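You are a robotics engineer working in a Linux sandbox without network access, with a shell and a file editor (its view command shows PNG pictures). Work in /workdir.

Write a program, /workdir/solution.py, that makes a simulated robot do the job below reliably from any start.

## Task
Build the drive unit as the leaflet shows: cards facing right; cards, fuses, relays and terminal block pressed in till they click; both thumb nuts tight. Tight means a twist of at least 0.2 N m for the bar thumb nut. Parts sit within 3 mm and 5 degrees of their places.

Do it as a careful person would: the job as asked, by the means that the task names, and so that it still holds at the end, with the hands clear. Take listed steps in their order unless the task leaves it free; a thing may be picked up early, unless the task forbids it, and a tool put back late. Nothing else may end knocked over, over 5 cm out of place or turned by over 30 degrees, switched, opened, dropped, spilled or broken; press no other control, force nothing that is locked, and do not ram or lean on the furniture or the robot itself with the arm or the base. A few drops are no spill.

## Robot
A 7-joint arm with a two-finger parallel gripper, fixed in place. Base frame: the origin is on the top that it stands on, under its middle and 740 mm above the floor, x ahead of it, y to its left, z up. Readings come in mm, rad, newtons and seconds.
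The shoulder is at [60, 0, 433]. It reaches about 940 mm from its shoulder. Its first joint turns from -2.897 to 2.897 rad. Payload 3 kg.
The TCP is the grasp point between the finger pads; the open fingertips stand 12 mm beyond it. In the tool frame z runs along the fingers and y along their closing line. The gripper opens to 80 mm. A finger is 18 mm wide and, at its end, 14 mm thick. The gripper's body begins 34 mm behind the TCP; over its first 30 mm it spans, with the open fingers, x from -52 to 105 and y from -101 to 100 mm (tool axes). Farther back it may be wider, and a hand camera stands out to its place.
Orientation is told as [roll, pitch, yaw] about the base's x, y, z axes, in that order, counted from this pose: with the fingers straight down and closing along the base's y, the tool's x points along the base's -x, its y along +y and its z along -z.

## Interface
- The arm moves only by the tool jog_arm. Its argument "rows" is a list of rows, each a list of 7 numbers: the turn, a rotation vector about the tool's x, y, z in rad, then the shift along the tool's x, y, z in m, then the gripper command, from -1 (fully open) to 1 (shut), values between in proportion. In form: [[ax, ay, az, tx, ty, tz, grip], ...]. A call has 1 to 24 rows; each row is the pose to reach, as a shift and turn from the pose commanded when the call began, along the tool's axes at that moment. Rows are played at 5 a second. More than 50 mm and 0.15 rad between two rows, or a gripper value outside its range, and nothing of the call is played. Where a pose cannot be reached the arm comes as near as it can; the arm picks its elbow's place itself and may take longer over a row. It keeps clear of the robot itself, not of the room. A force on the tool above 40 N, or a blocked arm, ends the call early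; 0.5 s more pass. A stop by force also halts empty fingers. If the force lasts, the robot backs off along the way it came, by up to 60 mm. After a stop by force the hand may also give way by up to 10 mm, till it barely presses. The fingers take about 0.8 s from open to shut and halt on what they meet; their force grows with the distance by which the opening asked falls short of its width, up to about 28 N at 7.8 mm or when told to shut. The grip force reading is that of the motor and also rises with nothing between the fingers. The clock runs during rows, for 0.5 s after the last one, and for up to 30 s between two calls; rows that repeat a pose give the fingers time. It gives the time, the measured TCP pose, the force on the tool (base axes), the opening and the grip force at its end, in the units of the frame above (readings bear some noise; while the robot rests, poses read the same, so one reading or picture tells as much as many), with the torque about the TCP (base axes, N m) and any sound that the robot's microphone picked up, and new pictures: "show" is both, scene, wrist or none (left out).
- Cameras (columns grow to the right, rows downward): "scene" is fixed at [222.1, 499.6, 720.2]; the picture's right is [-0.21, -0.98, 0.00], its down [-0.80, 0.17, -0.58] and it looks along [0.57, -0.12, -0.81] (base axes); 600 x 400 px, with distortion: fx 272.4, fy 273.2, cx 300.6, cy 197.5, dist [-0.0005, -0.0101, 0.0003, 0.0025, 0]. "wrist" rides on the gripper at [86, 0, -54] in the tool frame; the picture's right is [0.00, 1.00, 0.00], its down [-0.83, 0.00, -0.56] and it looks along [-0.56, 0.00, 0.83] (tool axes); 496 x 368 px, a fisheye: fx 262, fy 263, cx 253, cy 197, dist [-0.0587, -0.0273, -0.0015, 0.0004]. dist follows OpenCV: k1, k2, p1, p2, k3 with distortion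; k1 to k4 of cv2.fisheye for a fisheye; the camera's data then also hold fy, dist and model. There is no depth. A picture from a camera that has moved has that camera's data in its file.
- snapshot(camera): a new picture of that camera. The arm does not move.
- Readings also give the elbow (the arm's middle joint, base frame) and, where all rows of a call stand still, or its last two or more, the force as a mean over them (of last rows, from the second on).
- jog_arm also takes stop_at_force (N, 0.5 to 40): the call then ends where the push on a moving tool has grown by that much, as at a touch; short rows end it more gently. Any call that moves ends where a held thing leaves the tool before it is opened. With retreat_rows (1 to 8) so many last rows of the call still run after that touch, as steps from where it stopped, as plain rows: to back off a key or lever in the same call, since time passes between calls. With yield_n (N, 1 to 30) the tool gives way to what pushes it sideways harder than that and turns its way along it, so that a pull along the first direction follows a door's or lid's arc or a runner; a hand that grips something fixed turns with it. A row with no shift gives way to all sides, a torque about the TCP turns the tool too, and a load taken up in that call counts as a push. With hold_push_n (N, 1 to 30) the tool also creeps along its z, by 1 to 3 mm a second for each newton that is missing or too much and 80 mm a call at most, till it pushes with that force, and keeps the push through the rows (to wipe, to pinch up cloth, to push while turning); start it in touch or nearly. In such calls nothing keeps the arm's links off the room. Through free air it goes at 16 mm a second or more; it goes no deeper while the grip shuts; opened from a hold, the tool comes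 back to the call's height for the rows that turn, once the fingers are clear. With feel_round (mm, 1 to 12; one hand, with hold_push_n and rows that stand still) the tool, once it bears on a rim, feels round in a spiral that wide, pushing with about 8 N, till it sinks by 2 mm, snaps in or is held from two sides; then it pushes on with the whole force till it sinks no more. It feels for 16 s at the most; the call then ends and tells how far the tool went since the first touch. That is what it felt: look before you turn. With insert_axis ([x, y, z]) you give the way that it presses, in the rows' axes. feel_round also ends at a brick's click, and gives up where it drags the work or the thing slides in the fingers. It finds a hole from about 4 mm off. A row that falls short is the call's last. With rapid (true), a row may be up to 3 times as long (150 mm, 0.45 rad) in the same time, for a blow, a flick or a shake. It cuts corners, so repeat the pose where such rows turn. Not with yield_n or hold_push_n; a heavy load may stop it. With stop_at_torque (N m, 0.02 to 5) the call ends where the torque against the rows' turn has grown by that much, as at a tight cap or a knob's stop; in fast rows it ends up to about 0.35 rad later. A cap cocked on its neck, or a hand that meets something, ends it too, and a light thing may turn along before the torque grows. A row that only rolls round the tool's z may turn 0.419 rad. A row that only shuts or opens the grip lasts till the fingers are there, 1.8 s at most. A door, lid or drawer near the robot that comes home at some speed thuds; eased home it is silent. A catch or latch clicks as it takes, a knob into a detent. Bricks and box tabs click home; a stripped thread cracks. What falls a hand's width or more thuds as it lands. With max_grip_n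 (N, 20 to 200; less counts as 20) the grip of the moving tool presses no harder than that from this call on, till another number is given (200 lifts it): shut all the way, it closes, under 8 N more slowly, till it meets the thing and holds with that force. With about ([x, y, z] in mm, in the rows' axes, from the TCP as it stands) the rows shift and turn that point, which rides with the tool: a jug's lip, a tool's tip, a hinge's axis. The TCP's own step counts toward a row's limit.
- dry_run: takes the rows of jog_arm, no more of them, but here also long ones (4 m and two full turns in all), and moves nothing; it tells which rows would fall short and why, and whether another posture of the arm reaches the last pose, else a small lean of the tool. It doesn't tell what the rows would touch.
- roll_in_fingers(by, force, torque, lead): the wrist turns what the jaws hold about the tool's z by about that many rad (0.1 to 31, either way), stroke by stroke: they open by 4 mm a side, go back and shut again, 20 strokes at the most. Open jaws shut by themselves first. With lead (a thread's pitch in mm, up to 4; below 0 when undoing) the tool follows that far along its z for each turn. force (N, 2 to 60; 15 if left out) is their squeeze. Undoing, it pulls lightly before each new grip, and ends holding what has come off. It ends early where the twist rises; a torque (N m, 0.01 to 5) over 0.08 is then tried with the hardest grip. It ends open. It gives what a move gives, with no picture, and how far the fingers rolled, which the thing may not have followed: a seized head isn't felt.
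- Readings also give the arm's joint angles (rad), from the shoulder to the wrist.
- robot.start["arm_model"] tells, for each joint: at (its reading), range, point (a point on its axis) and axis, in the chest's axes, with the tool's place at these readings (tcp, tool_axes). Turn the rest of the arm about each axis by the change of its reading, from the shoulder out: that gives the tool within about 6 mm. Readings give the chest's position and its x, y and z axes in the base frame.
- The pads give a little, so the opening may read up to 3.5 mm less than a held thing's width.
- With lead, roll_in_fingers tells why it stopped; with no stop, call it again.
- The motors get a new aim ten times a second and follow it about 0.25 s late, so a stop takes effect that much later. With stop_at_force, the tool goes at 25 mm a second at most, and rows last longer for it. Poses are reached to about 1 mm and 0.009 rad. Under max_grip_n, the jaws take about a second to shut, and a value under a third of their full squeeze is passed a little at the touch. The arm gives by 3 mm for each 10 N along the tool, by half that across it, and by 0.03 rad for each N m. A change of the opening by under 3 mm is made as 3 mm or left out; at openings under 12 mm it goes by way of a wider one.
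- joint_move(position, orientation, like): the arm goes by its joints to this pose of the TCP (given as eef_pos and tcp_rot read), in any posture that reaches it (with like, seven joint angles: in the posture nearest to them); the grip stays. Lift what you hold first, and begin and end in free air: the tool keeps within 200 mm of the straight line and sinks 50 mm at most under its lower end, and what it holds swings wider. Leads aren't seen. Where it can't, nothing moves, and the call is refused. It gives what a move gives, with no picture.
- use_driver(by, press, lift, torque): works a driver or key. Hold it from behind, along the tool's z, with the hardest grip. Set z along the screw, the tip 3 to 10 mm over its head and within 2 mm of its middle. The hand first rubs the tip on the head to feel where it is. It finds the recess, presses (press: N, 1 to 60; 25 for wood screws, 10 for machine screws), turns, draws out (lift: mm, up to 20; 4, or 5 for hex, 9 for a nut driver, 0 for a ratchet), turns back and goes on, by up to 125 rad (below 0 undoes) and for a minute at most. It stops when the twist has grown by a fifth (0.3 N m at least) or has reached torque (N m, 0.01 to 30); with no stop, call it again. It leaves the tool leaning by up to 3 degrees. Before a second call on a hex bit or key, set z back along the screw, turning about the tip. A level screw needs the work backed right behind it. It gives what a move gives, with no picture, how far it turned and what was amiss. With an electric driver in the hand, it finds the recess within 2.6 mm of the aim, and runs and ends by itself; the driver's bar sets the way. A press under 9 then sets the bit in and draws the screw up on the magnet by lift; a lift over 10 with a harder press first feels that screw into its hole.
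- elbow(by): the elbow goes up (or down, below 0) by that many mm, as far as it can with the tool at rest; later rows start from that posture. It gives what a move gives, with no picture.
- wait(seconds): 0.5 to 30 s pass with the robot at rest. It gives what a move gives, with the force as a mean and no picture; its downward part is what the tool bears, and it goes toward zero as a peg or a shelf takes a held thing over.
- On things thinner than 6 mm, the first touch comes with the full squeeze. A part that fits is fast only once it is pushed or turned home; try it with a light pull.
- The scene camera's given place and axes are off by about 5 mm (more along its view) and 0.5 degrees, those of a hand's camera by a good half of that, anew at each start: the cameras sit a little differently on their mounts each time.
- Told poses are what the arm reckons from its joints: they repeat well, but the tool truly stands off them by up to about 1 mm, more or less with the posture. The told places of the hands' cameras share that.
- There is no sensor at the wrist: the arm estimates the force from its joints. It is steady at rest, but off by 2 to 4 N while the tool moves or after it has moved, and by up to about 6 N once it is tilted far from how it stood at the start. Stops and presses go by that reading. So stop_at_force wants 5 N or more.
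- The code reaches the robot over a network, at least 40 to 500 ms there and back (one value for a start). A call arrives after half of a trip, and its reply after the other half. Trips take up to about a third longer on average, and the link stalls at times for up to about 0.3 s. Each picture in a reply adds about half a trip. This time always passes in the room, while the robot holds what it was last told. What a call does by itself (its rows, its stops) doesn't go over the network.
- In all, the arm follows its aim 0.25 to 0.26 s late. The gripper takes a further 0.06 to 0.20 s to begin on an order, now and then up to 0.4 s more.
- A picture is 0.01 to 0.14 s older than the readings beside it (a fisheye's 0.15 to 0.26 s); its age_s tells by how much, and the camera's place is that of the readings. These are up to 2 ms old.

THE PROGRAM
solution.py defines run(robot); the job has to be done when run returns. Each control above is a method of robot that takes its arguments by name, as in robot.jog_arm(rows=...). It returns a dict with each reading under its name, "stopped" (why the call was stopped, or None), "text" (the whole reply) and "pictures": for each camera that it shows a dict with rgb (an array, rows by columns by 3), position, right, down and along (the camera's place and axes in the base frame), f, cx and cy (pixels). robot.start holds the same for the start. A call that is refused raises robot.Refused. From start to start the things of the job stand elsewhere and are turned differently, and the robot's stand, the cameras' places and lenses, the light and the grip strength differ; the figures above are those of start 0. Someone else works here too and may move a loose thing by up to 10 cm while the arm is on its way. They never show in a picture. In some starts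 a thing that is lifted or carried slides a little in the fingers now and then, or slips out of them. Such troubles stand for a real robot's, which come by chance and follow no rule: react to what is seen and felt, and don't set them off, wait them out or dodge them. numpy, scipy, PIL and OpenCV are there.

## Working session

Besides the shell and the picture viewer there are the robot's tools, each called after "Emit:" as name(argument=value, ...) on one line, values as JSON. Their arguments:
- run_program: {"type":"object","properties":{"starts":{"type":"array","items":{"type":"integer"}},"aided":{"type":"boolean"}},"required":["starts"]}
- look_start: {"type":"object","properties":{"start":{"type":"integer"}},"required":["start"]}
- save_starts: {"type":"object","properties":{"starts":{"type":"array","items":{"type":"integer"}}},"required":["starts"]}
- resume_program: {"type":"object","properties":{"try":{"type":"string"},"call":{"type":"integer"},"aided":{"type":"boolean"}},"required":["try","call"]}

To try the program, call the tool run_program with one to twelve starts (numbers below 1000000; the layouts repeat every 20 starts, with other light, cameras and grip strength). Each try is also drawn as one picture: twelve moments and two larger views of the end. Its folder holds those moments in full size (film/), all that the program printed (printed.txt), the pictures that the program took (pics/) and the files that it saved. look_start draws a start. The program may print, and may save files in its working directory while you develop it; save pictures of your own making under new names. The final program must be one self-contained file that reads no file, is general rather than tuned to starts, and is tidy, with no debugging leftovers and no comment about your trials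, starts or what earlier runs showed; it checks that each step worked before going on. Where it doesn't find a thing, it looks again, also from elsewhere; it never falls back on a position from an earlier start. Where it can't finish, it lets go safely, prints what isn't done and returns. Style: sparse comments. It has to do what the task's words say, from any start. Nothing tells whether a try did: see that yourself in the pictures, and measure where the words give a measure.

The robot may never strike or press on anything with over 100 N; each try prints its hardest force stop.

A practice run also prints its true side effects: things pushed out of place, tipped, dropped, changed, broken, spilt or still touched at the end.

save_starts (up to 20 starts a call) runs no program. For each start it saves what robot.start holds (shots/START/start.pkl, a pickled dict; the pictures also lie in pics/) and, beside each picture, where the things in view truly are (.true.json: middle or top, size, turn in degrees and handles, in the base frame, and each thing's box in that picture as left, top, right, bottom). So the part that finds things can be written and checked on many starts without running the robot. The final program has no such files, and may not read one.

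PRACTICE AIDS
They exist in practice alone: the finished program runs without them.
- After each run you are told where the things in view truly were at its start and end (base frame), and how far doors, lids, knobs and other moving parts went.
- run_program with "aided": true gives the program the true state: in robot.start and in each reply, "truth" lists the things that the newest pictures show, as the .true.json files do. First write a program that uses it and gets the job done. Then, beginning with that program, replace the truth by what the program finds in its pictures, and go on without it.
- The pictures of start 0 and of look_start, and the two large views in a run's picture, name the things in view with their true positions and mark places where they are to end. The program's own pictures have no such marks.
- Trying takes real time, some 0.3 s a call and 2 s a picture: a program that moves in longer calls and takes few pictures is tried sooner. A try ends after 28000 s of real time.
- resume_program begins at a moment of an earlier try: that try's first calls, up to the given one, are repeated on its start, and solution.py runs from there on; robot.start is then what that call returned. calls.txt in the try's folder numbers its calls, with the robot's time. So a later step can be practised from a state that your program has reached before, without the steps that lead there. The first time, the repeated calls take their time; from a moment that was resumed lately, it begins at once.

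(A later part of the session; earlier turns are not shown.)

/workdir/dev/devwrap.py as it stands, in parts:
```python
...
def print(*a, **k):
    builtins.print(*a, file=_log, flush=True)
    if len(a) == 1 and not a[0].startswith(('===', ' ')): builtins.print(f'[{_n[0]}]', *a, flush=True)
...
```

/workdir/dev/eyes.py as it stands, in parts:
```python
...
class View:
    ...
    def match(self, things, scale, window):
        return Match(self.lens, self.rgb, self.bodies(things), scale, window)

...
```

```bash
cd /workdir/dev; cat job.py
```

```text
# ---------------------------------------------------------------- the job

SHIFTED = (2, 2, 1, .004, .004, .015)
EIGHTHS = np.arange(8) * np.pi / 4
NUDGES = [(0, 0), (.9, 0), (-.9, 0), (0, 0), (0, .9), (0, -.9), (0, 0), (1.6, 0), (-1.6, 0)]


class Job:
    def __init__(self, robot):
        self.arm = Arm(robot)
        self.lenses = {camera: Lens(picture) for camera, picture in robot.start['pictures'].items()}
        self.mount = np.eye(4)
        self.board = Thing('kit board', board_solids(), None, at())
        self.chassis = Thing('chassis', chassis_solids(), self.board, at())
        self.leaflet = Thing('leaflet', BEHIND_BOARD, self.board, at())
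        self.parts = [Part(kind, self.board, home, seat) for kind, home, seat in LEAFLET]
        self.grasp = self.grip_doubt = None
        self.detour = False
        self.sightings = []

    @property
    def things(self):
        return [self.board, self.chassis] + [part for part in self.parts if not part.lost]

    def others(self, thing):
        return [other for other in self.things if other is not thing]

    def relief(self, without=None):
        return Relief(self.board, self.others(without) + [self.leaflet])

    def route(self, relief, start, goal, part=None, grasp=None):
        points = hand_points(round(self.arm.width))[::5]
        if part:
            points = np.vstack([points, apply(inv(grasp.pose), part.hull)])
        return relief.route(start, goal, points)

    def go(self, goal):
        held = next((part for part in self.parts if part.carrier is self.arm), None)
        self.arm.follow(self.route(self.relief(held), self.arm.pose, goal, held, self.grasp))

    # ------------------------------------------------------------ looking

    def look(self):
        picture = self.arm.stay(show='wrist')['pictures']['wrist']
        return View(picture, self.lenses['wrist'], self.mount, Thing('hand', hand_mask(self.arm.width), None, self.arm.pose))

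    def confirm(self, part, view):
        """Refines a part's pose; False, with all as it was, if the picture does not show it there."""
        doubts = [Doubt(part, part.spread), Doubt(self.board, SHIFTED), Doubt(self.chassis, SHIFTED)]
        fit([view] + self.sightings, self.things, doubts[:1], (4,))
        fit([view] + self.sightings, self.things, doubts, (2, 1))
        outline = support(view, self.others(part), part)[0]
        near = np.linalg.norm(doubts[0].shift[:3]) < 2.5
        if outline > .48 or near and Evidence(view, self.others(part)).likeness(part) > -.3:
            return True
        for doubt in doubts:
            doubt.thing.local = doubt.expected
        return False

    def find_kit(self):
        """Looks where the scene camera suggests, then all round, till the wrist camera makes out the chassis."""
        cloud, anywhere = top_view(self.things), scatter((350, 0, 0), 600, 30000)
        evidence = [Pattern(View(self.arm.reply['pictures']['scene'], self.lenses['scene']))]

        def best(poses):
            return search(evidence, cloud, poses, (50, 50, 0, 0, 0, .3))[0]

        self.arm.shift((0, 0, max(340 - self.arm.pose[2, 3], 0)))
        for bearing in (np.clip(bearing_of(best(anywhere)[:, 3]), -.8, .8), 0, .8, -.8, 1.6, -1.6):
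            arc = np.linspace(bearing_of(self.arm.pose[:, 3]), bearing, 3)[1:]
            with contextlib.suppress(Trouble):
                self.arm.follow([at(yaw=angle) @ at(420, 0, 340) @ DOWN for angle in arc])
            view = self.look()
            evidence.append(Pattern(view))
            rough = best(anywhere)
            for turn in (0, np.pi):
                self.board.pose = best(np.tile(rough @ at(yaw=turn), (30, 1, 1)))
                fit([view], self.things, [Doubt(self.board, (20, 20, 2, .005, .005, .1))], (4, 4, 2))
                ahead = apply(inv(view.camera), self.chassis.pose[:3, 3])
                if ahead[2] > .7 * np.linalg.norm(ahead) and support(view, self.others(self.chassis), self.chassis)[0] > .55:
                    return
        raise Trouble('the kit was not found')

    def calibrate(self):
        """Finds how the wrist camera sits on the hand from views of the chassis from several sides."""
        sightings = []
        for x, y, yaw in ((0, -60, 90), (60, -10, 0), (0, 40, -90), (-100, 0, 0)):
            with contextlib.suppress(Trouble):
                self.go(self.chassis.pose @ at(x, y, 170, np.radians(yaw)) @ DOWN)
                view = self.look()
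                self.chassis.local = at()
                H = fit([view], self.things, [Doubt(self.chassis, (8, 8, 5, .02, .02, .05))], (4, 2, 1))
                sightings.append((view.camera, self.chassis.pose, H))
        if len(sightings) < 3:
            raise Trouble('the chassis could not be looked at')
        level = levelled(self.board.pose)
        H = np.diag(np.array([3, 3, 3, .005, .005, .005, 20, 20, .3, .001, .001, .1]) ** -2)
        g = np.zeros(12)
        for camera, pose, information in sightings:
            J = np.c_[-adjoint(inv(pose) @ camera), np.eye(6)]
            weight = inv(inv(information) + np.diag(np.square([.3, .3, .3, .001, .001, .001])))
            H, g = H + J.T @ weight @ J, g + J.T @ weight @ twist_of(inv(level) @ pose)
        mount, chassis = np.linalg.solve(H, g).reshape(2, 6)
        self.mount = moved(mount)
        self.board.pose, self.chassis.local = level @ moved(chassis), at()

    def lose(self, part):
        part.hand_to(self.board)
        part.lost, part.stuck, self.sightings = True, False, []

    def look_at(self, point, height, side):
        """A view from above a point, with the hand turned to that side (rad) as nearly as the arm can."""
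        relief, bearing = self.relief(), bearing_of(point)
        shifts = sorted(itertools.product((0, .8, -.8, 1.6, -1.6), (0, 50, -60, -120), (0, 70, -70, 140, -140)),
                        key=lambda shift: np.linalg.norm(np.multiply(shift, (90, 1, 1))))
        poses = [at(*point[:2], height, bearing + side + turn) @ at(x, y) @ DOWN for turn, x, y in shifts]
        poses = [pose for pose, margin in zip(poses, self.arm.postures(poses)[1])
                 if margin > .15 and relief.room(pose, self.arm.width) > 0]
        for pose in poses[:12]:
            if self.arm.can_follow(self.route(relief, self.arm.pose, pose)):
                self.go(pose)
                view = self.look()
                fit([view], self.things, [Doubt(self.board, SHIFTED), Doubt(self.chassis, SHIFTED)], (2,))
                return view
        raise Trouble('there is no place to look from')

    def hunt(self, part):
        """Finds a lost part: looks round from high up, and closely at whatever has its colours."""
        self.lose(part)
        relief, last = Relief(self.board, self.things), part.centre
        evidence, passed = [], []

        def gather(point, height, side):
            evidence.append(Evidence(self.look_at(point, height, side), self.things + [self.leaflet]))

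        for x, y, side in ((0, 0, 0), (0, 0, 1.5), (0, -90, -1.5), (130, 0, 0), (-130, 0, 0), (0, 70, 1.5)):
            with contextlib.suppress(Trouble):
                middle = last + self.board.pose[:3, :3] @ (x, y, 0)
                gather(middle, 230, side)
                rough, quality = sweep(evidence, relief, part, middle, 160, STANCES, passed)
                print('   hunt', quality, twist_of(inv(self.board.pose) @ rough))
                home = self.board.pose @ part.home
                if quality > .2 or support(evidence[-1].view, self.things, part, [home])[0] > .4:
                    centre = apply(rough if quality > .2 else home, part.middle)
                    gather(centre, 140, side - .7)
                    gather(centre, 140, side + .7)
                    if self.make_out(part, centre, evidence[-2:], relief):
                        self.sightings = [e.view for e in evidence[-2:]]
                        return
                    passed.append(centre)
        part.stuck = True
        raise Trouble('it was not found')

    def make_out(self, part, centre, evidence, relief):
        """Settles how a sighted part lies; False if no pose matches the pictures."""
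        before, views = part.pose, [e.view for e in evidence]
        home, seat = self.board.pose @ part.home, self.chassis.pose @ part.seat
        resting = [sweep(evidence, relief, part, centre, 20, [stance])[0] for stance in STANCES]
        fallen = [raised(before, -drop) for drop in range(0, 100, 15)]
        propped, _ = search(evidence, surface(part), np.repeat(resting + fallen, 5, 0), (8, 8, 8, .5, .5, .5))
        pushed = at(*(apply(propped, part.middle) - apply(home, part.middle))[:2]) @ home
        trials = []
        for start in (home, pushed, seat, propped, *resting):
            part.pose = start
            if np.linalg.norm((part.centre - centre)[:2]) < 40:
                gap = apply(part.local, part.hull)[:, 2].min()
                flat = start is not propped and part.kind.rest != 'holder' and min(abs(gap), abs(gap - FLOOR)) < 1
                part.leaning = not (flat or start is home or start is pushed)
                for scales in ((4, 2), (2, 1)):
                    fit(views, self.things + [part], [Doubt(part, part.spread)], scales)
                part.pose = max(part.twins(range(360)), key=lambda pose: nearness(pose, before) - 10 * abs(pose[2, 1]))
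                gains = np.concatenate([e.covered(part) for e in evidence])
                trials.append((part.pose, part.leaning, gains.sum(), len(gains), .02 * nearness(part.pose, before) - .03 * part.leaning))
        if not trials:
            part.pose = before
            return False
        poses, leaning, gains, areas, odds = map(np.array, zip(*trials))
        colours = gains / max(areas[np.argmax(gains)], 20)
        outlines = np.mean([support(view, self.things, part, list(poses)) for view in views], 0)
        best = np.argmax(outlines + .3 * colours + odds)
        outline, colour = outlines[best], .3 * colours[best]
        part.lost = outline < .55 and (min(outline, colour) < .1 or outline + colour < .35)
        part.pose, part.leaning = before if part.lost else poses[best], leaning[best]
        if not part.lost and np.linalg.norm(part.centre - apply(seat, part.middle)) < 3:
            part.carrier, part.local = self.chassis, part.seat
        print('   hunted', outlines, colours, best, part.lost, twist_of(inv(self.board.pose) @ poses[best]))
        return not part.lost

    def take_stock(self, part):
        """Checks on the loose parts round this one; one of them may have been put in the hand's way."""
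        for other in self.things[2:]:
            if other is not part and other.carrier is self.board and np.linalg.norm(other.centre - part.centre) < 170:
                if not self.confirm(other, self.look_at(other.centre, 120, 0)):
                    self.hunt(other)

    # ------------------------------------------------------------ taking

    def usable(self, relief, pose, choices, play):
        """Those of the grasps that have room and reach at this pose of the part, with their costs added to."""
        fitting = {}
        for grasp, cost in choices.items():
            tool = pose @ grasp.pose
            if tool[2, 2] < -.5 and all(relief.room(tool, grasp.width + gap) > 0 for gap in (TIGHT, -2)):
                fitting[grasp] = cost + 6 / max(relief.room(tool, grasp.width + play), .5)
        if not fitting:
            return {}
        margins = self.arm.postures([raised(pose @ grasp.pose, z) for grasp in fitting for z in (0, 55)])[1]
        return {grasp: fitting[grasp] + 12 * max(.3 - margin, 0)
                for grasp, margin in zip(fitting, margins.reshape(-1, 2).min(1)) if margin > 0}

    def carries(self, part, relief, origin, target, choices):
        """The easiest of the grasps with which the arm can carry the part from the origin to the target, and the ways."""
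        for grasp in sorted(choices, key=choices.get)[:20]:
            way = self.route(relief, origin @ grasp.pose, target @ grasp.pose, part, grasp)
            if self.arm.postures(way)[1].min() > .02:
                yield grasp, way

    def choose_grasp(self, part, relief, origin, target, choices):
        for grasp, way in self.carries(part, relief, origin, target, choices):
            source = origin @ grasp.pose
            if self.arm.can_follow(self.route(relief, self.arm.pose, source)[::2] + [source] + way):
                return grasp
        return None

    def pick(self, part, grasp):
        planned = part.pose
        opening = self.relief(part).opening(planned @ grasp.pose, grasp.width, 10)
        self.arm.jaws(opening)
        for height in (60, 22):
            goal = raised(part.pose @ grasp.pose, height)
            self.go(goal) if height > 30 else self.arm.gently(goal)
            part.lost = not self.confirm(part, self.look())
            if part.lost or part.distance(planned) > 8:
                raise Trouble('it is not where it was')
        goal = part.pose @ grasp.pose
        self.arm.settle(raised(goal, 22), 1.8)
        self.arm.gently(raised(goal, .3))
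        self.arm.settle(goal, .7)
        self.grasp, self.sightings = grasp, []
        self.arm.jaws(0)
        if not self.gripping():
            self.arm.jaws(opening)
            raise Trouble('the fingers did not close on it')
        part.hand_to(self.arm)
        part.local = moved(twist_of(part.local @ grasp.pose) * (1, 0, 1, 0, 1, 0)) @ inv(grasp.pose)
        self.expect_in_hand(part, part.leaning)
        if not self.arm.follow([raised(self.arm.pose, 20)], 10, stop_at_force=20):
            self.arm.jaws(opening)
            self.lose(part)
            raise Trouble('it did not come away')

    def gripping(self):
        return abs(self.arm.width + 1 - self.grasp.width) < 3

    def expect_in_hand(self, part, upset):
        along, slide = (1, 1.5) if upset else (1, .3) if part.kind is FUSE else (.3, .6)
        swing = .08 if upset else .04 if part.kind.rest == 'holder' else .01
        self.grip_doubt = Doubt(part, (along, 1.2, slide, .01, swing, .012), self.arm.pose)

    def track(self, part, base, view):
        """Refines where the base is and how the part sits in the fingers, in which it may have slid down."""
        doubt, expected = self.grip_doubt, self.grip_doubt.expected
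        fit([view], self.things, [Doubt(base, SHIFTED), doubt], (4, 2, 1))
        steady = part.pose
        part.local = at(y=(part.local - expected)[1, 3]) @ expected
        slid = [raised(part.pose, -slide) for slide in np.arange(0, 15, 1.2)]
        best = np.argmax(support(view, self.others(part), part, slid))
        if best:
            part.pose = slid[best]
            doubt.expected = part.local
            fit([view], self.things, [Doubt(base, SHIFTED), doubt], (2, 1))
            before, after = support(view, self.others(part), part, [steady, part.pose])
            if after > max(before + .02, .1):
                return
< truncated lines 277-337 >
...""Brings the held part to just over its place, by what the camera sees of both."""
        heights = apply(place, part.hull)[:, 2]
        feet = part.hull[heights < heights.min() + 1]

        def over(height):
            return base.pose @ raised(place, height) @ inv(part.local)

        self.go(over(entry + 50))
        self.arm.gently(over(entry + 14))
        for attempt in range(5):
            aimed = over(entry + 3)
            self.track(part, base, self.look())
            held = apply(part.local, feet)
            self.arm.settle(over(entry + 3), .5 if attempt else 1.8, held)
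            if attempt and abs(apply(over(entry + 3), held) - apply(aimed, held))[:, :2].max() < .8:
                return

    def lower(self, part, base, place, entry, catch=0):
        """Lowers the held part in short steps till it clicks or bears on something; returns the height left."""
        def left():
            return (inv(base.pose) @ part.pose - place)[2, 3]

        up, rest = base.pose[:3, 2], self.arm.push
        for _ in range(70):
            height, load = left(), self.arm.push - rest
            limit = 9 if not catch else 12 if self.arm.clicked or height > 9 else catch if height > 2.5 else 28
            if load > limit or height < -16:
                self.arm.shift(max(load - 2, 0) * .3 * up)
                came_free = left() < height - 1.5
                if came_free and height > 0 and not self.arm.clicked:
                    continue
                break
            step = 1.5 if load > 8 else 2 if height > entry - 3 else np.clip(height / 3, 2, 7)
            aim = self.arm.toward(base.pose @ raised(place, height) @ inv(part.local)) if load < 5 else self.arm.pose
            self.arm.follow([frame(-step * up) @ aim])
        return height

    def let_go(self, part, base, place):
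        self.arm.jaws(self.relief(part).opening(base.pose @ place @ inv(part.local), self.grasp.width, 6))
        part.carrier, part.local, part.leaning = base, place, place[2, 2] < .9
        self.arm.gently(raised(self.arm.pose, 25), 15)

    def set_down(self, part, spot, anyhow=False):
        self.align(part, self.board, spot, 14 if part.kind.rest == 'holder' and spot[2, 2] > .9 else 4)
        if self.lower(part, self.board, spot, 14) > 4 and not anyhow:
            self.expect_in_hand(part, True)
            raise Trouble('it did not go down')
        self.let_go(part, self.board, spot)

    def insert(self, part):
        kind = part.kind
        sideways = (inv(part.local)[:3, :2] @ NUDGES[part.blocked % len(NUDGES)])[:2]
        place = part.seat @ at(*sideways)
        self.arm.clicked = False
        self.align(part, self.chassis, place, kind.entry)
        height = self.lower(part, self.chassis, place, kind.entry, kind.catch)
        if not self.arm.clicked and height > (2.5 if kind.catch else kind.entry - 3):
            part.blocked += 1
            self.expect_in_hand(part, True)
            raise Trouble('it did not go in')
        if kind is NUT:
            return self.let_go(part, self.chassis, raised(part.seat, height))
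        self.let_go(part, self.chassis, part.seat)
        if not self.arm.clicked and (kind.catch or height > 2):
            self.press(part)
        elif not self.arm.clicked:
            self.check_seat(part)

    def check_seat(self, part):
        view = self.look()
        fit([view], self.things, [Doubt(self.chassis, SHIFTED)], (2, 1))
        seated, *proud = support(view, self.others(part), part, [raised(part.pose, z) for z in (0, 7, 11, 15)])
        if seated < max(*proud, .07):
            self.lose(part)
            raise Trouble('it does not sit in its place')

    def press(self, part):
        """Pushes a part that stands in its socket home with the shut fingers, and feels how deep it is."""
        relief, top = self.relief(part), part.pose @ at(z=part.hull[:, 2].max() + 12)
        poses = [top @ at(yaw=yaw) @ DOWN for yaw in EIGHTHS]
        margins = self.arm.postures(poses)[1]
        goal = poses[np.argmax([min(relief.room(pose, 0), 4) + 10 * min(margin, .2) for pose, margin in zip(poses, margins)])]
        self.go(raised(goal, part.kind.entry + 25))
        self.arm.jaws(0)
        self.arm.settle(raised(goal, part.kind.entry + 6), 1)
        probe = Thing('top', part.solids, self.arm, inv(goal) @ part.pose)
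        height = self.lower(probe, self.chassis, part.seat, part.kind.entry, max(part.kind.catch, 15))
        if not self.arm.clicked and abs(height) > 2:
            part.local, part.leaning = part.seat @ at(z=max(height, 0)), True
            part.hand_to(self.board)
            part.blocked += 1
            raise Trouble('it did not go home')
        self.arm.gently(raised(self.arm.pose, 25), 15)

    def run_down(self, angle):
        """Spins a nut down its stud in strokes that the last joint can make alone; ends open above it."""
        arm = self.arm
        for _ in range(14):
            reply = arm.call('roll_in_fingers', by=max(min(angle, 1.7 - arm.wrist), .2), force=25, torque=.25, lead=1)
            angle -= reply['fingers rolled']
            arm.opening = arm.width
            arm.jaws(max(arm.width, 38))
            if reply['stopped'] or angle < .5:
                break
            arm.roll(-3.1 - arm.wrist)
        arm.shift((0, 0, 22))

    def wring(self):
        """Turns a gripped nut till it is firm or its ridges force the jaws apart; the twist felt, if either came."""
        twists, narrowest = [0], self.arm.width
        for _ in range(30):
            twists.append(self.arm.roll(.07))
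            narrowest = min(narrowest, self.arm.width)
            print('   twist', round(twists[-1], 2), self.arm.width)
            if self.arm.width > narrowest + .35 or min(twists[-2:]) > .5:
                return max(twists[-8:])
        return -np.inf

    def tighten(self, nut):
        """Runs the nut down, then turns it on with the hardest grip and measures the twist that it takes."""
        arm = self.arm
        arm.jaws(38)
        self.go(at(*nut.centre[:2], nut.centre[2] + 35, bearing_of(nut.centre)) @ DOWN)
        arm.straighten()
        for _ in range(5):
            arm.roll(-1 - arm.wrist)
            idle = np.mean([arm.roll(.07) for _ in range(4)])
            fit([self.look()], self.things, [Doubt(self.chassis, SHIFTED), Doubt(nut, (.5, .5, 3, .005, .005, .01))], (4, 2, 1))
            goal = at(*nut.pose[:3, 3], unfolded(arm.pose)[6]) @ at(z=18.5) @ DOWN
            arm.settle(raised(goal, 22), 1.8)
            arm.gently(goal)
            arm.settle(goal, .7)
            arm.jaws(0)
            if not self.gripping():
                self.lose(nut)
                raise Trouble('it is not on its stud')
            gap = (nut.local - nut.seat)[2, 3]
            if gap < 2 and self.wring() - idle > .22:
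                return self.let_go(nut, self.chassis, nut.seat)
            self.run_down(12 + 2 * np.pi * max(gap, 0))
            nut.local = nut.seat
        raise Trouble('it did not come tight')

    def beds(self, part, stances):
        """Poses of the part on bare stretches of the board, those near it and in easy reach first."""
        relief, outline = self.relief(part), np.vstack([surface(part)[0], part.hull])
        points = np.mgrid[-320:330:10, -130:110:10, 0:1].reshape(3, -1).T
        world = apply(self.board.pose, points)
        effort = abs(np.linalg.norm(world, axis=1) - 550) + .7 * np.linalg.norm(world - part.centre, axis=1)
        found = []
        for stance, yaw in itertools.product(stances, EIGHTHS):
            lying = at(yaw=yaw) @ stance @ frame(-part.middle)
            lying = raised(lying, FLOOR - apply(lying, part.hull)[:, 2].min())
            shape, chosen = apply(self.board.pose, apply(lying, outline)) - self.board.pose[:3, 3], []
            for k in np.argsort(effort):
                if len(chosen) < 6 and all(abs(points[k] - points[chosen]).max(1) > 25) and relief.bare(shape + world[k]):
                    chosen.append(k)
            found += [(effort[k], frame(points[k]) @ lying) for k in chosen]
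        return [spot for _, spot in sorted(found, key=lambda bed: bed[0])]

    def stands(self, part):
        """Poses on the board in which the part can be left upright."""
        if part.kind.rest == 'floor':
            return self.beds(part, STANCES[:1])[:16]
        loose = [other.centre for other in self.things[2:] if other is not part and other.carrier is self.board]
        return [at(*peer.home[:3, 3], yaw) for yaw in (0, np.pi) for peer in self.parts if peer.kind.rest == part.kind.rest
                and all(np.linalg.norm((centre - apply(self.board.pose, peer.home[:3, 3]))[:2]) > 45 for centre in loose)]

    def shift_to(self, part, spot, first):
        """Moves the part to a spot on the board with one of these grasps; False if none will do there."""
        relief, place = self.relief(part), self.board.pose @ spot
        grasp = self.choose_grasp(part, relief, part.pose, place, self.usable(relief, place, first, 6))
        if grasp:
            self.detour = True
            self.pick(part, grasp)
            self.set_down(part, spot)
        return bool(grasp)

    def make_room(self, part):
        """Sets aside a loose neighbour that keeps the hand from the part; False if that would not help."""
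        for other in self.things[2:]:
            if other is not part and other.carrier is self.board and np.linalg.norm(other.centre - part.centre) < 90:
                without = Relief(self.board, [thing for thing in self.others(part) if thing is not other] + [self.leaflet])
                if self.usable(without, part.pose, grasps(part.kind), 10):
                    first = self.usable(self.relief(other), other.pose, grasps(other.kind), 10)
                    for spot in self.stands(other):
                        if np.linalg.norm(apply(self.board.pose @ spot, other.middle) - part.centre) > 90:
                            if self.shift_to(other, spot, first):
                                return True
        return False

    def fetch(self, part):
        """Gets the part into the hand in a grasp that suits its seat, or else moves it a step nearer to that."""
        relief, seat, every = self.relief(part), self.chassis.pose @ part.seat, grasps(part.kind)
        wanted = self.usable(relief, seat, every, 6)
        for origin in part.twins(FUSE.rolls if part.kind is FUSE else ALL_ROUND):
            grasp = self.choose_grasp(part, relief, origin, seat, self.usable(relief, origin, wanted, 10))
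            if grasp:
                part.pose, self.detour = origin, False
                return self.pick(part, grasp)
        first, goals = self.usable(relief, part.pose, every, 10), [(seat, wanted)]
        for spots in (self.stands(part), self.beds(part, part.kind.stances)[:120]) if first else ():
            onward = []
            for spot in spots:
                place = self.board.pose @ spot
                if any(any(self.carries(part, relief, place, goal, self.usable(relief, place, choices, 10))) for goal, choices in goals):
                    if self.shift_to(part, spot, first):
                        return
                    onward.append((place, self.usable(relief, place, every, 6)))
            goals += onward
        if first and (abs(apply(inv(self.chassis.pose), part.centre)[:2]) < (150, 80)).all():
            if any(self.shift_to(part, spot, first) for spot in self.beds(part, part.kind.stances)[:40]):
                return
        if first or not (self.make_room(part) or self.shove(part)):
            part.stuck = True
            raise Trouble('there is no way to take it')

    def put_back(self, part, anyhow=False):
        relief, held = self.relief(part), {Grasp(inv(part.local), self.grasp.width): 0}
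        for spot in self.stands(part) + self.beds(part, part.kind.stances):
            if self.usable(relief, self.board.pose @ spot, held, 6):
                return self.set_down(part, spot, anyhow)
        raise Trouble('there is no place to put it down')

    def recover(self, part):
        """Gets the hand clear after trouble, with the part if it is still held."""
        self.arm.stay()
        if part.carrier is self.arm and not self.gripping():
            self.lose(part)
        if part.carrier is not self.arm and self.arm.opening == 0:
            self.arm.jaws(self.arm.width + 8)
        self.arm.gently(raised(self.arm.pose, np.clip(170 - self.arm.pose[2, 3], 0, 50)), 20)

    def advance(self, part):
        """Takes a part on from wherever it is; True once it is fitted."""
        if part.carrier is self.arm and (self.detour or part.blocked in (3, 6, 9)):
            self.put_back(part)
        if part.lost or part.stuck:
            self.hunt(part)
        if part.carrier is self.board:
            self.fetch(part)
        if part.carrier is self.board:
            return False
        if part.carrier is self.arm:
            self.insert(part)
        elif part.kind is not NUT:
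            self.press(part)
        if part.kind is NUT:
            self.tighten(part)
        return True

    def install(self, part):
        """Fits a part, mending what goes wrong on the way; False if it has to be left."""
        patience, fitted = 10, False
        while patience > 0 and not fitted:
            patience -= 1
            try:
                fitted = self.advance(part)
            except Trouble as trouble:
                print(f'{part.name}: {trouble}')
                with contextlib.suppress(Trouble):
                    self.recover(part)
                    if part.carrier is self.board and not (part.lost or part.stuck):
                        self.take_stock(part)
                patience -= 4 * part.stuck
        for anyhow in (False, False, True):
            if part.carrier is self.arm:
                with contextlib.suppress(Trouble):
                    self.put_back(part, anyhow)
                with contextlib.suppress(Trouble):
                    self.recover(part)
        with contextlib.suppress(Trouble):
            self.withdraw()
        return fitted

    def withdraw(self):
        self.board.local, self.chassis.local = levelled(self.board.local), levelled(self.chassis.local)
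        self.go(self.chassis.pose @ at(0, -20, 190) @ DOWN)
        self.arm.straighten()


def run(robot):
    job = Job(robot)
    left = list(job.parts)
    try:
        job.find_kit()
        job.calibrate()
        *inside, bar, left_nut, right_nut = job.parts
        for stage in (inside, [bar], [left_nut, right_nut]):
            for part in stage * 2:
                if part in left and job.install(part):
                    left.remove(part)
            if any(part in left for part in stage):
                raise Trouble('a part could not be fitted')
        print('The drive unit is built.')
    except Trouble as trouble:
        print(f'Stopped, as {trouble}. Not fitted: {", ".join(part.name for part in left)}.')
```

```bash
cd /workdir/dev; sed -n 275,340p job.py; cat arm.py
```

```text
            if after > max(before + .02, .1):
                return
        part.pose, doubt.expected = steady, expected

    def shoves(self, part):
        """Shifts along the board after which there is room to take the part, the most promising first."""
        relief, every = self.relief(part), grasps(part.kind)
        steep = [grasp for grasp in sorted(every, key=every.get) if (part.pose @ grasp.pose)[2, 2] < -.8]
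        sample = {grasp: every[grasp] for grasp in steep[:240:1 + min(len(steep), 240) // 80]}
        points, found = apply(part.pose, np.vstack([surface(part)[0], part.hull])), []
        for angle in np.arange(16) * np.pi / 8:
            way = (self.board.pose @ at(yaw=angle))[:3, 0]
            free = relief.free_run(points, way)
            for length in {min(length, free) for length in (20, 35, 55, 80, 110)} if free > 9 else ():
                x, y, _ = apply(inv(self.board.pose), part.centre + length * way)
                costs = list(self.usable(relief, frame(length * way) @ part.pose, sample, 14).values())
                if costs and abs(x) < 335 and abs(y + 12) < 135:
                    found.append((min(costs) / 4 - np.log(len(costs)) + length / 40, way, length))
        return [shove[1:] for shove in sorted(found, key=lambda shove: shove[0])]

    def pusher(self, part, way, length):
        """A pose and an opening with which a finger can come down behind the part and push it that far, or None."""
        relief, beside = self.relief(part), self.relief()
        foot = apply(part.pose, part.hull)[:, 2].min()
        leans = [(0, 0)] + [side * np.array(lean) for lean in ((0, .2), (.2, 0), (0, .45)) for side in SIDES]
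        behind = at(*part.centre[:2], 0, np.arctan2(way[1], way[0]))
        for lean, aside, lift, opening, skew, yaw in itertools.product(
                leans, (0, 9, -9), (3, 8), (80, 0), (0, .2, -.2), EIGHTHS[::2]):
            hand = behind @ at(y=aside, yaw=yaw + skew) @ frame(turn=(*lean, 0)) @ DOWN @ at(z=-12)
            hand = raised(hand, foot + lift - apply(hand, hand_points(opening))[:, 2].min())
            for start in (frame(-back * way) @ hand for back in range(0, 120, 3)):
                if beside.room(start, opening) > 0 and beside.room(frame(2 * way) @ start, opening) > 0:
                    track = [frame(step * way) @ start for step in np.linspace(-2, length + 4, 12)]
                    if (beside.room(raised(frame(9 * way) @ start, 4), opening) < 0
                            and all(relief.room(pose, opening) > 0 for pose in track)
                            and self.arm.postures(track + [raised(pose, 40) for pose in track])[1].min() > .02
                            and self.arm.can_follow(self.route(beside, self.arm.pose, start)[::2] + track[::4])):
                        return start, opening
                    break
        return None

    def shove(self, part):
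        """Pushes a part that the hand has no room to take to where it has; False if it cannot be."""
        for way, length in self.shoves(part)[:12]:
            pusher = self.pusher(part, way, length)
            if pusher:
                start, opening = pusher
                self.arm.jaws(opening)
                self.go(raised(start, 35))
                self.arm.settle(raised(start, 35), 1.8)
                self.lose(part)
                self.arm.gently(start)
                self.arm.follow([frame((length + 4) * way) @ start], 10, stop_at_force=10)
                part.pose = frame(self.arm.pose[:3, 3] - start[:3, 3]) @ part.pose
                self.arm.shift(-3 * way)
                self.recover(part)
                return True
        return False

    # ------------------------------------------------------------ placing

    def align(self, part, base, place, entry):
        """Brings the held part to just over its place, by what the camera sees of both."""
        heights = apply(place, part.hull)[:, 2]
        feet = part.hull[heights < heights.min() + 1]



# ---------------------------------------------------------------- the arm

class Trouble(Exception):
    """A step did not go as planned; looking and trying again may mend it."""


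def bearing_of(point):
    """The direction of a point from the shoulder."""
    return np.arctan2(point[1], point[0] - 60)


def unfolded(pose):
    """A tool pose as position, lean from straight down, and yaw within the last joint's range."""
    axis = np.cross((0, 0, -1), pose[:3, 2])
    lean = axis * np.arccos(np.clip(-pose[2, 2], -1, 1)) / (np.linalg.norm(axis) + 1e-12)
    level = frame(turn=-lean) @ pose @ DOWN
    middle = bearing_of(pose[:, 3]) + np.pi / 4
    return np.r_[pose[:3, 3], lean, middle + (np.arctan2(level[1, 0], level[0, 0]) - middle + np.pi) % (2 * np.pi) - np.pi]


def folded(values):
    return frame(values[:3], values[3:6]) @ at(yaw=values[6]) @ DOWN


def between(start, goal, step, turn):
    a, b = unfolded(start), unfolded(goal)
    count = int(max(np.linalg.norm((b - a)[:3]) / step, np.linalg.norm((b - a)[3:6]) / turn + abs(b - a)[6] / turn))
    return [folded(values) for values in np.linspace(a, b, count + 2)]


class Arm:
    def __init__(self, robot):
        self.robot, self.reply = robot, robot.start
        self.opening = self.reply['grip_width']
        self.clicked = False
        model = self.reply['arm_model']
        chest = np.array(self.reply['chest position'])
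        self.zero = np.array(model['at'])
        self.low, self.high = np.array(model['range']).T
        self.low[3:5], self.high[4] = (.7, -1.3), 1.3  # elbow not stretched, wrist not turned over
        self.axes = np.array(model['axis']) / np.linalg.norm(model['axis'], axis=1, keepdims=True)
        self.pivots = model['point'] + chest
        self.tool = frame(model['tcp'] + chest, Rotation.from_matrix(np.transpose(model['tool_axes'])).as_rotvec())

    @property
    def pose(self):
        return frame(self.reply['eef_pos'], Rotation.from_euler('xyz', self.reply['tcp_rot']).as_rotvec()) @ DOWN

    @property
    def push(self):
        return self.reply['ft_force'][2]

    @property
    def width(self):
        return self.reply['grip_width']

    @property
    def wrist(self):
        return self.reply['joint angles'][6]

    @property
    def grip(self):
        return float(np.clip(1 - self.opening / 40, -1, 1))

    def ask(self, control, **arguments):
        try:
            return getattr(self.robot, control)(**arguments)
        except self.robot.Refused as refusal:
            raise Trouble(f'a move was refused ({refusal})') from None

    def call(self, control, **arguments):
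        self.reply = self.ask(control, **arguments)
        self.clicked |= 'snap' in self.reply['text'] or 'click' in self.reply['text']
        stopped = self.reply['stopped'] or ''
        if 'left the tool' in stopped:
            raise Trouble('it slipped out of the fingers')
        if 'passed its limit' in stopped or 'blocked' in stopped:
            raise Trouble('the hand met something')
        return self.reply

    def forward(self, joints):
        """Tool poses and Jacobians (lengths in units of 300 mm) for rows of joint angles."""
        T, axes, pivots = np.tile(np.eye(4), (len(joints), 1, 1)), [], []
        for axis, pivot, angles in zip(self.axes, self.pivots, (joints - self.zero).T):
            axes.append(T[:, :3, :3] @ axis)
            pivots.append(T[:, :3, :3] @ pivot + T[:, :3, 3])
            turn = np.tile(np.eye(4), (len(joints), 1, 1))
            turn[:, :3, :3] = Rotation.from_rotvec(np.outer(angles, axis)).as_matrix()
            turn[:, :3, 3] = pivot - turn[:, :3, :3] @ pivot
            T = T @ turn
        T = T @ self.tool
        return T, np.concatenate([np.cross(axes, T[:, :3, 3] - pivots) / 300, axes], 2).transpose(1, 2, 0)

    def postures(self, goals):
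        """Elbow-up joint angles for the goals, and how far they stay from a limit (below 0: out of reach)."""
        goals = np.array(goals)
        joints = np.tile((0, .3, 0, 2, 0, .8, 0), (len(goals), 1))
        joints[:, 0] = bearing_of(goals[:, :, 3].T)
        joints[:, 6] = joints[:, 0] - [unfolded(goal)[6] for goal in goals]
        unwound = np.pi - .2 - abs(joints[:, 6] + np.pi / 4)
        for k in range(30):
            T, J = self.forward(joints)
            miss = np.c_[(goals[:, :3, 3] - T[:, :3, 3]) / 300,
                         Rotation.from_matrix(goals[:, :3, :3] @ T[:, :3, :3].transpose(0, 2, 1)).as_rotvec()]
            ease = (joints * (0, 0, -.4, 0, -.1, 0, 0))[..., None] * (k < 24)
            Jt = J.transpose(0, 2, 1)
            step = (ease + Jt @ np.linalg.solve(J @ Jt + 1e-3 * np.eye(6), miss[..., None] - J @ ease))[..., 0]
            joints = np.clip(joints + step / np.maximum(1, abs(step).max(1, keepdims=True) / .4), self.low, self.high)
        margin = np.c_[joints - self.low, self.high - joints, unwound].min(1)
        return joints, np.where(np.linalg.norm(miss, axis=1) < .003, margin, -1)

    def rows(self, poses):
        twists = [twist_of(inv(self.pose) @ pose) for pose in poses]
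        return [[*twist[3:].tolist(), *(twist[:3] / 1000).tolist(), self.grip] for twist in twists]

    def can_follow(self, way):
        way = [way[k] for k in np.unique(np.linspace(0, len(way) - 1, 24).round().astype(int))]
        return 'every row is in reach' in self.ask('dry_run', rows=self.rows(way))['text']

    def follow(self, way, step=40, **options):
        """Goes through the poses; False if a touch ended the move first."""
        way = [pose for a, b in zip([self.pose] + way, way) for pose in between(a, b, step, .125)[1:]]
        for k in range(0, len(way), 24):
            reply = self.call('jog_arm', rows=self.rows(way[k:k + 24]), **options)
            if 'out of reach' in reply['text']:
                raise Trouble('a pose was out of reach')
            if reply['stopped']:
                return False
        return True

    def gently(self, goal, force=11):
        if not self.follow([goal], 10, stop_at_force=force):
            raise Trouble('the hand touched something')

    def shift(self, vector):
        self.follow([frame(vector) @ self.pose])

    def toward(self, goal):
        """A share of the way to the goal: the joints stick, and a full correction overshoots."""
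        return self.pose @ moved(.35 * twist_of(inv(self.pose) @ goal))

    def settle(self, goal, tolerance, points=np.zeros((1, 3))):
        """Corrects till these points of the tool frame are where the goal puts them."""
        for _ in range(5):
            miss = abs(apply(goal, points) - apply(self.pose, points)).max(0)
            if (miss < (tolerance, tolerance, .9)).all():
                break
            self.follow([goal if miss.max() > 1.8 else self.toward(goal)])

    def roll(self, angle):
        """Turns the hand about its own axis; returns the twist that it then feels."""
        steps = np.linspace(0, angle, int(abs(angle) / .3) + 2)[1:].tolist()
        return self.call('jog_arm', rows=[[0, 0, step, 0, 0, 0, self.grip] for step in steps])['ft_torque'][2]

    def stay(self, **options):
        return self.call('jog_arm', rows=self.rows([self.pose]), **options)

    def jaws(self, opening):
        if opening != self.opening:
            self.opening = opening
            self.stay()

    def straighten(self):
        """Brings a strayed elbow back; for use in free air."""
        (joints,), (margin,) = self.postures([self.pose])
        if margin > 0 and abs(joints - self.reply['joint angles']).max() > .35:
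            with contextlib.suppress(Trouble):
                self.call('joint_move', position=self.reply['eef_pos'], orientation=self.reply['tcp_rot'], like=joints.tolist())
```

```bash
cd /workdir/dev; cat plan.py; cat > /tmp/cmp.py <<'E'
import re
a=open('/tmp/b9_before.txt').read().splitlines(); b=open('/tmp/b9_after.txt').read().splitlines()
def p(l):
    m=re.match(r'(\d+) (\S+) (\S+)\s+(True|False) c \[(.*?)\] tilt (-?\d+) az (-?\d+) true (.*) (\d+)s',l)
    return m and (m[1],m[3],m[4],[float(x) for x in m[5].split()],int(m[6]),int(m[7]),m[8])
n=0
for x,y in zip(a,b):
    X,Y=p(x),p(y)
    if not X or not Y: 
        print('?',x[:80],y[:80]); continue
    if X[2]!=Y[2] or (X[2]=='True' and (max(abs(u-v) for u,v in zip(X[3],Y[3]))>2 or abs(X[4]-Y[4])>5)):
        print(x[:110]);print('   ',y[:110]); n+=1
print(n)
E
python3 /tmp/cmp.py
```

```text
# ---------------------------------------------------------------- room for the hand

TIGHT = 4


class Relief:
    """The heights of things seen from above, in cells of 1 mm along the kit board's axes."""
    GAPS = (1, 2, 4, 7, 12)

    def __init__(self, board, things):
        self.to_cells = at(560, 380) @ inv(board.pose)
        self.heights = np.zeros((800, 1120), np.float32)
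        shapes = [apply(self.to_cells @ thing.pose, solid.hull) for thing in things for solid in thing.solids]
        for points in sorted(shapes, key=lambda points: points[:, 2].max()):
            outline = cv2.convexHull(np.rint(points[:, :2] * 8).astype(np.int32))
            cv2.fillConvexPoly(self.heights, outline, float(points[:, 2].max()), shift=3)

    def widened(self):
        return [cv2.dilate(self.heights, np.ones((2 * gap - 1,) * 2)) for gap in self.GAPS]

    def cells(self, points):
        x, y, z = np.moveaxis(apply(self.to_cells, points), -1, 0)
        return (np.clip(y + .5, 0, 799).astype(int), np.clip(x + .5, 0, 1119).astype(int)), z

    def room(self, tool, opening):
        """The gap that the hand keeps when it comes down to this pose; negative if it hits something."""
        points = hand_points(round(opening))
        cells, z = self.cells(apply(tool, points))
        tips = points[:, 2] > -6
        if (z <= self.widened[0][cells] + 1 + tips / 2).any():
            return -1
        return next(gap for gap, heights in zip(self.GAPS[::-1], self.widened[::-1]) if (tips | (z > heights[cells] + gap)).all())

    def opening(self, tool, width, play):
        """The width with as much of that play as there is room for."""
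        return width + next((play for play in range(play, TIGHT, -1) if self.room(tool, width + play) > 0), TIGHT)

    def bare(self, points):
        """Whether a thing with these points would rest on the board's floor with nothing close round it."""
        cells, z = self.cells(points)
        return self.widened[3][cells].max() < FLOOR + 3 and self.heights[cells][z < z.min() + 1].min() > FLOOR - 3

    def free_run(self, points, way):
        """How far the points can slide along a direction before more of them run into things."""
        lengths = np.arange(0, 125, 3)
        cells, z = self.cells(points + lengths[:, None, None] * way)
        hits = (z < self.heights[cells] - 2.5).sum(1)
        return lengths[np.cumsum(hits > np.minimum.accumulate(hits) + 1) == 0][-1]

    def settle(self, poses, hull):
        """Moves the poses up or down till the hull stands on its lowest points or, if nearer, lies across things."""
        cells, z = self.cells(hull @ poses[:, :3, :3].transpose(0, 2, 1) + poses[:, None, :3, 3])
        feet = z < z.min(1, keepdims=True) + 5
        ground = np.sort(np.where(feet, self.heights[cells], np.inf), 1)[np.arange(len(z)), feet.sum(1) // 2]
        standing, across = ground - z.min(1), (self.heights[cells] - z).max(1)
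        poses[:, 2, 3] += np.where(abs(across) < abs(standing), across, standing)
        return poses

    def route(self, start, goal, points):
        """Tool poses that take the points up, over whatever stands or may have been put between, and down."""
        way = between(start, goal, 24, .12)
        heights = []
        for pose in way:
            cells, z = self.cells(apply(pose, points))
            heights.append(pose[2, 3] + max((np.maximum(self.widened[-1][cells], 58) + 12 - z).max(), 0))
        count = np.arange(len(way))
        heights = (heights - 18 * abs(count - count[:, None])).max(1)
        heights = np.minimum(np.maximum.accumulate(heights), np.maximum.accumulate(heights[::-1])[::-1])
        return [raised(pose, height - pose[2, 3]) for pose, height in zip(way, heights)] + [goal]


def shell(x, y, z):
    """Points all over a box that may taper: x and y hold its bounds at the two ends in z."""
    sizes = [np.ptp(x), np.ptp(y), np.ptp(z)]
    unit = np.stack(np.meshgrid(*(np.linspace(0, 1, int(size / 4) + 2) for size in sizes)), -1).reshape(-1, 3)
    a, b, c = unit[((unit == 0) | (unit == 1)).any(1)].T

    def blend(ends, share):
        return ends[0] + (ends[1] - ends[0]) * share

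    return np.c_[blend([blend(end, a) for end in x], c), blend([blend(end, b) for end in y], c), blend(z, c)]


@functools.lru_cache(None)
def hand_points(opening):
    half = opening / 2
    finger = np.vstack([shell([(-9, 9), (-10.5, 10.5)], [(half, half + 14), (half, half + 27)], (12, -20)),
                        shell([(-10.5, 10.5)] * 2, [(half, half + 27)] * 2, (-20, -34))])
    return np.vstack([finger, finger * (1, -1, 1),
                      shell([(-16, 16), (-19, 19)], [(-96, 96), (-101, 101)], (-34, -39)),
                      shell([(-19, 19), (-24, 24)], [(-101, 101)] * 2, (-39, -62)),
                      shell([(-24, 24), (-32, 32)], [(-101, 101)] * 2, (-62, -100)),
                      shell([(-52, -24)] * 2, [(-17, 17)] * 2, (-44, -80)),
                      shell([(72, 105)] * 2, [(-24, 24)] * 2, (-47, -80)),
                      shell([(24, 72)] * 2, [(-14, 14)] * 2, (-66, -80)),
                      shell([(-45, 45)] * 2, [(-45, 45)] * 2, (-100, -200))])


@dataclass(eq=False)
class Grasp:
    pose: np.ndarray
    width: float


def holds_of(kind):
    """Where the fingers can close on a part: the pose, the width and a rank; some suit only a part that has fallen."""
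    holds = [(at(z=kind.grip, yaw=np.radians(yaw)), width, rank * (len(kind.jaws) == 2))
             for rank, (yaw, width) in enumerate(kind.jaws)]
    if kind.rest == 'floor':
        height = round(max(solid.hi[2] for solid in kind.solids))
        holds += [(frame((0, 0, height / 2), (side * np.pi / 2, 0, 0)), height, 0) for side in SIDES]
    if kind is AXIS:
        holds += [(frame((11.5, 0, 31.6), (0, np.pi / 2, 0)), 38, 6)]
    return holds


@functools.lru_cache(None)
def grasps(kind):
    """Ways to hold a part, as tool poses in its frame, and how awkward each is."""
    pitches = [side * pitch for pitch in (5, 10, 15, 22, 30, 36, 41, 46, 55, 65, 78, 90, 105, 120, 134) for side in SIDES]
    shorts = (0, 1.5, 3, 6)[:3 + (kind.bite > 7)]
    asides = (0,) if kind.round_about == 2 else (0, 7, -7, 14, -14) if kind is FUSE else (0, 7, -7)
    found = ledge_grasps() if kind.rest == 'holder' else {}
    for (hold, width, rank), back, pitch, roll in itertools.product(holds_of(kind), (0, 180), pitches + [0], kind.rolls):
        turn = Rotation.from_euler('ZXY', (back, roll, pitch), degrees=True).as_rotvec()
        for short, aside in itertools.product(shorts, asides):
            pose = hold @ frame(turn=turn) @ DOWN @ at(x=aside, z=kind.bite - short - 12)
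            points = apply(pose, hand_points(width + 6))
            underfoot = apply(pose, hand_points(width))[:, 2].min() < .8
            points = points[abs(points).max(1) < 110]
            if pinches(kind, pose) and not any(((points > solid.lo - 2) & (points < solid.hi + 2)).all(1).any()
                                               for solid in kind.solids if solid.axis is None):
                found[Grasp(pose, width)] = (abs(pitch) + abs(roll)) / 12 + short + 1.5 * abs(aside) + rank + 8 * underfoot
    return found


def ledge_grasps():
    """Ways to lift a card that lies flat: across the height of its handle, with a fingertip just over its face."""
    found = {}
    for face, back, pitch, aside in itertools.product(SIDES, (0, np.pi), np.linspace(-.7, .7, 9), range(-18, 19, 6)):
        hold = frame((1.7 * face, aside, 64.8), (0, face * np.pi / 2, 0)) @ at(yaw=back + np.pi / 2)
        corner = hold @ frame(turn=(0, pitch, 0)) @ at(x=-9 * np.sign(pitch), z=12) @ DOWN
        if abs(aside) < 18 or pitch:
            found[Grasp(corner, 14)] = 20 + 15 * abs(pitch) + abs(aside) / 4
    return found


def pinches(kind, pose):
    """Whether enough of the part lies between the pads."""
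    points = apply(pose, np.mgrid[-8:9:2, -2:3:2, -4:12:1].reshape(3, -1).T)
    return np.any([solid.contains(points) for solid in kind.solids], 0).sum() >= 36
47 start62 axis  True c [307.1 358.6   5.9] tilt 84 az -4 true ([308.0, 351.0, 9.0], 90) 16s
    47 start62 axis  True c [305.8 350.8   8.9] tilt 87 az 179 true ([308.0, 351.0, 9.0], 90) 20s
105 start67 axis  True c [289.1 119.3  41.6] tilt 7 az -65 true None 10s
    105 start67 axis  True c [291.6 117.1  41.7] tilt 3 az -2 true None 15s
108 start67 axis  True c [407.4 110.7  22.1] tilt 66 az 13 true ([401.0, 103.0, 39.0], 37) 17s
    108 start67 axis  True c [400.7 103.4  37.8] tilt 36 az 13 true ([401.0, 103.0, 39.0], 37) 21s
114 start67 thumb False c [570.4 287.1  26.5] tilt 3 az 28 true ([571.0, 287.0, 27.0], 0) 9s
    114 start67 thumb True c [570.2 287.3  25.6] tilt 3 az -74 true ([571.0, 287.0, 27.0], 0) 10s
4
```

```bash
cd /workdir; source dev/show.sh; type show | head -12; ls runs/034_start44 | head; grep -n "q=\|q \[" runs/034_start44/log.txt | head -3; show 034_44 676 700 200
```

```text
show is a function
show () 
{ 
    awk -v a=$2 -v b=$3 '/^[0-9]+ /{n=$1} n>=a&&n<=b' runs/${1/_/_start}/log.txt | grep -vE "grasp None|dry every|dry .*every row|look.look|look_at.go|truth|colour|fit kit board" | sed -E 's/kit board \[[^]]*\]//; s/ [0-9.]+s$//; s/array//g' | tr -s ' ' | cut -c1-${4:-150}
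}
calls.txt
film
film.png
log.txt
pics
printed.txt
solution.py
start.pkl
states.pkl
v0685.pkl
5:679 1488s shove.go 9 tcp [-170.9   57.1   65.7] F [-1.6 -0.6  0. ] w 79.7 q [-0.   0.5  0.3  2.8 -0.4 -0.1 -0.2] 
13:684 1499s look_at.go 9 tcp [-115.4   46.3  230.1] F [-0.1 -0.1 -1.1] w 79.7 q [-0.5 -0.3  1.2  2.8  0.5  0.5 -0.4] 
19:687 1507s look_at.go 8 tcp [-131.6   16.5  140.2] F [ 1.1 -0.2 -0.4] w 79.7 q [-1.8 -0.4  2.4  2.7  1.   0.3 -0.2] 
678 1486s fetch.shove 1 tcp [-115.8 77.9 140.2] F [-1.2 -1.8 -0.2] w 79.7 
679 1488s shove.go 9 tcp [-170.9 57.1 65.7] F [-1.6 -0.6 0. ] w 79.7 q [-0. 0.5 0.3 2.8 -0.4 -0.1 -0.2] 
680 1491s fetch.shove 4 tcp [-171.5 57.3 31. ] F [-0.7 0.1 0.7] w 79.7 stopped in row 4: the force on the tool changed by as much as was asked; the commanded pose now lies on the row's line, as far al
axis card: the hand touched something
681 1492s install.recover 1 tcp [-171.5 57.3 31. ] F [-0.6 0.1 0.5] w 79.7 
682 1495s install.recover 5 tcp [-171.3 57.7 81.1] F [-1.5 -0.1 -2.4] w 79.7 
 hunt 1.6791823 [-194.42 69. 19.02 0.23 1.56 -0.23]
 like axis card [ 5 50 8 18 16 50 54 11]
 like axis card [12 52 7 13 19 53 57 19]
 hunted [0.09 0.51 0.08 0.15 0.17 0.52 0.56 0.15] [-0.07 1.81 0.16 0.48 0.65 1.81 1.07 0.52] 5 False [-197.18 66.82 15.1 0.16 1.37 -0.19]
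693 1548s shove.go 8 tcp [-172.1 57. 69.3] F [-0.7 0.4 1.1] w 79.7 q [-1.8 -0.6 2.5 2.7 1.6 0.6 -1.6] 
694 1550s fetch.shove 4 tcp [-171.1 57.2 34.3] F [-0.5 0.2 1.1] w 79.7 
695 1552s fetch.shove 4 tcp [-171.8 95.7 34.2] F [-1. -2.7 -0.1] w 79.7 
696 1553s fetch.shove 1 tcp [-171.8 93.8 34. ] F [-1.3 -1.3 -1.4] w 79.7 
697 1555s shove.recover 1 tcp [-172. 92.9 33.9] F [-0.9 -1.3 -1. ] w 79.7 
698 1558s shove.recover 6 tcp [-172.3 93.3 84. ] F [-0.7 -0.6 -1.7] w 79.7 
```

```bash
cd /workdir/dev; for f in core model eyes arm plan job; do cp $f.py old/${f}_034.py; done; cat ed.py | head -20; cat x8.py; cat build.py
```

```text
def sub(f,*pairs):
    s=open(f).read()
    for a,b in zip(pairs[::2],pairs[1::2]):
        assert a in s,(f,a)
        s=s.replace(a,b)
    open(f,'w').write(s)
def cut(f,a,b,new):
    s=open(f).read(); i=s.index(a); j=s.index(b,i) if b else len(s); open(f,'w').write(s[:i]+new+s[j:])

# drop each listed part once, early in its carry
_align, _inst2 = Job.align, Job.install
_done = set()
def align(j, part, base, place, entry):
    k = j.parts.index(part); a = j.arm
    if k in DROPS and k not in _done:
        _done.add(k)
        way = j.route(j.relief(part), a.pose, base.pose @ place @ at(z=entry + 50) @ inv(part.local), part, j.grasp)
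        way = [pose for p, q in zip([a.pose] + way, way) for pose in between(p, q, 40, .125)[1:]]
        far = [np.linalg.norm((p - a.pose)[:2, 3]) for p in way]
        n = min(int(np.searchsorted(np.maximum.accumulate(far), DROPS[k] - 20)), len(way) - 3, 18)
        rows = a.rows(way[:n + 4])
        for r in rows[n:]: r[6] = 1 - (j.grasp.width + 8) / 40
        with contextlib.suppress(Trouble): a.call('jog_arm', rows=rows)
        a.stay(); a.opening = 0; a.stay(); print(f'DROP {k} {part.name} at row {n} of {len(way)} far {far[n]:.0f}')
        raise Trouble('it slipped out of the fingers')
    return _align(j, part, base, place, entry)
def install2(j, part):
    r = _inst2(j, part); k = j.parts.index(part)
    if not r and k not in _failed: _failed.add(k); return False
    return True
_failed = set()
Job.align, Job.install = align, install2
_run2 = run
def run(robot):
    global DROPS
    import zlib
    r = np.random.default_rng(zlib.crc32(robot.start['pictures']['scene']['rgb'].tobytes()))
    ks = [*r.choice(7, 4, replace=False), *(7 + r.choice(6, 2, replace=False)), 13 + r.choice(3)]
    DROPS = {int(k): r.uniform(0, 100) for k in ks}
    _run2(robot)
import sys,os
D=os.path.dirname(os.path.abspath(__file__))
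a=dict(x.split('=') for x in sys.argv[1:] if '=' in x)
s=''.join(open(f'{D}/{f}.py').read() for f in ('core','model','eyes','arm','plan','job'))
s=''.join(l for l in s.splitlines(True) if 'compare.last' not in l)
if 'final' not in sys.argv:
    s+=f"\n\nONLY = {a.get('only','None')}\nRESUME = {(('/workdir/runs/'+a['resume'].split(':')[0], int(a['resume'].split(':')[1])) if 'resume' in a else None)!r}\n"+open(f'{D}/devwrap.py').read()
    if 'extra' in a: s+=open(f"{D}/{a['extra']}").read()
compile(s,'solution.py','exec'); open(f'{D}/../solution.py','w').write(s); print(len(s.splitlines()),'lines')
```

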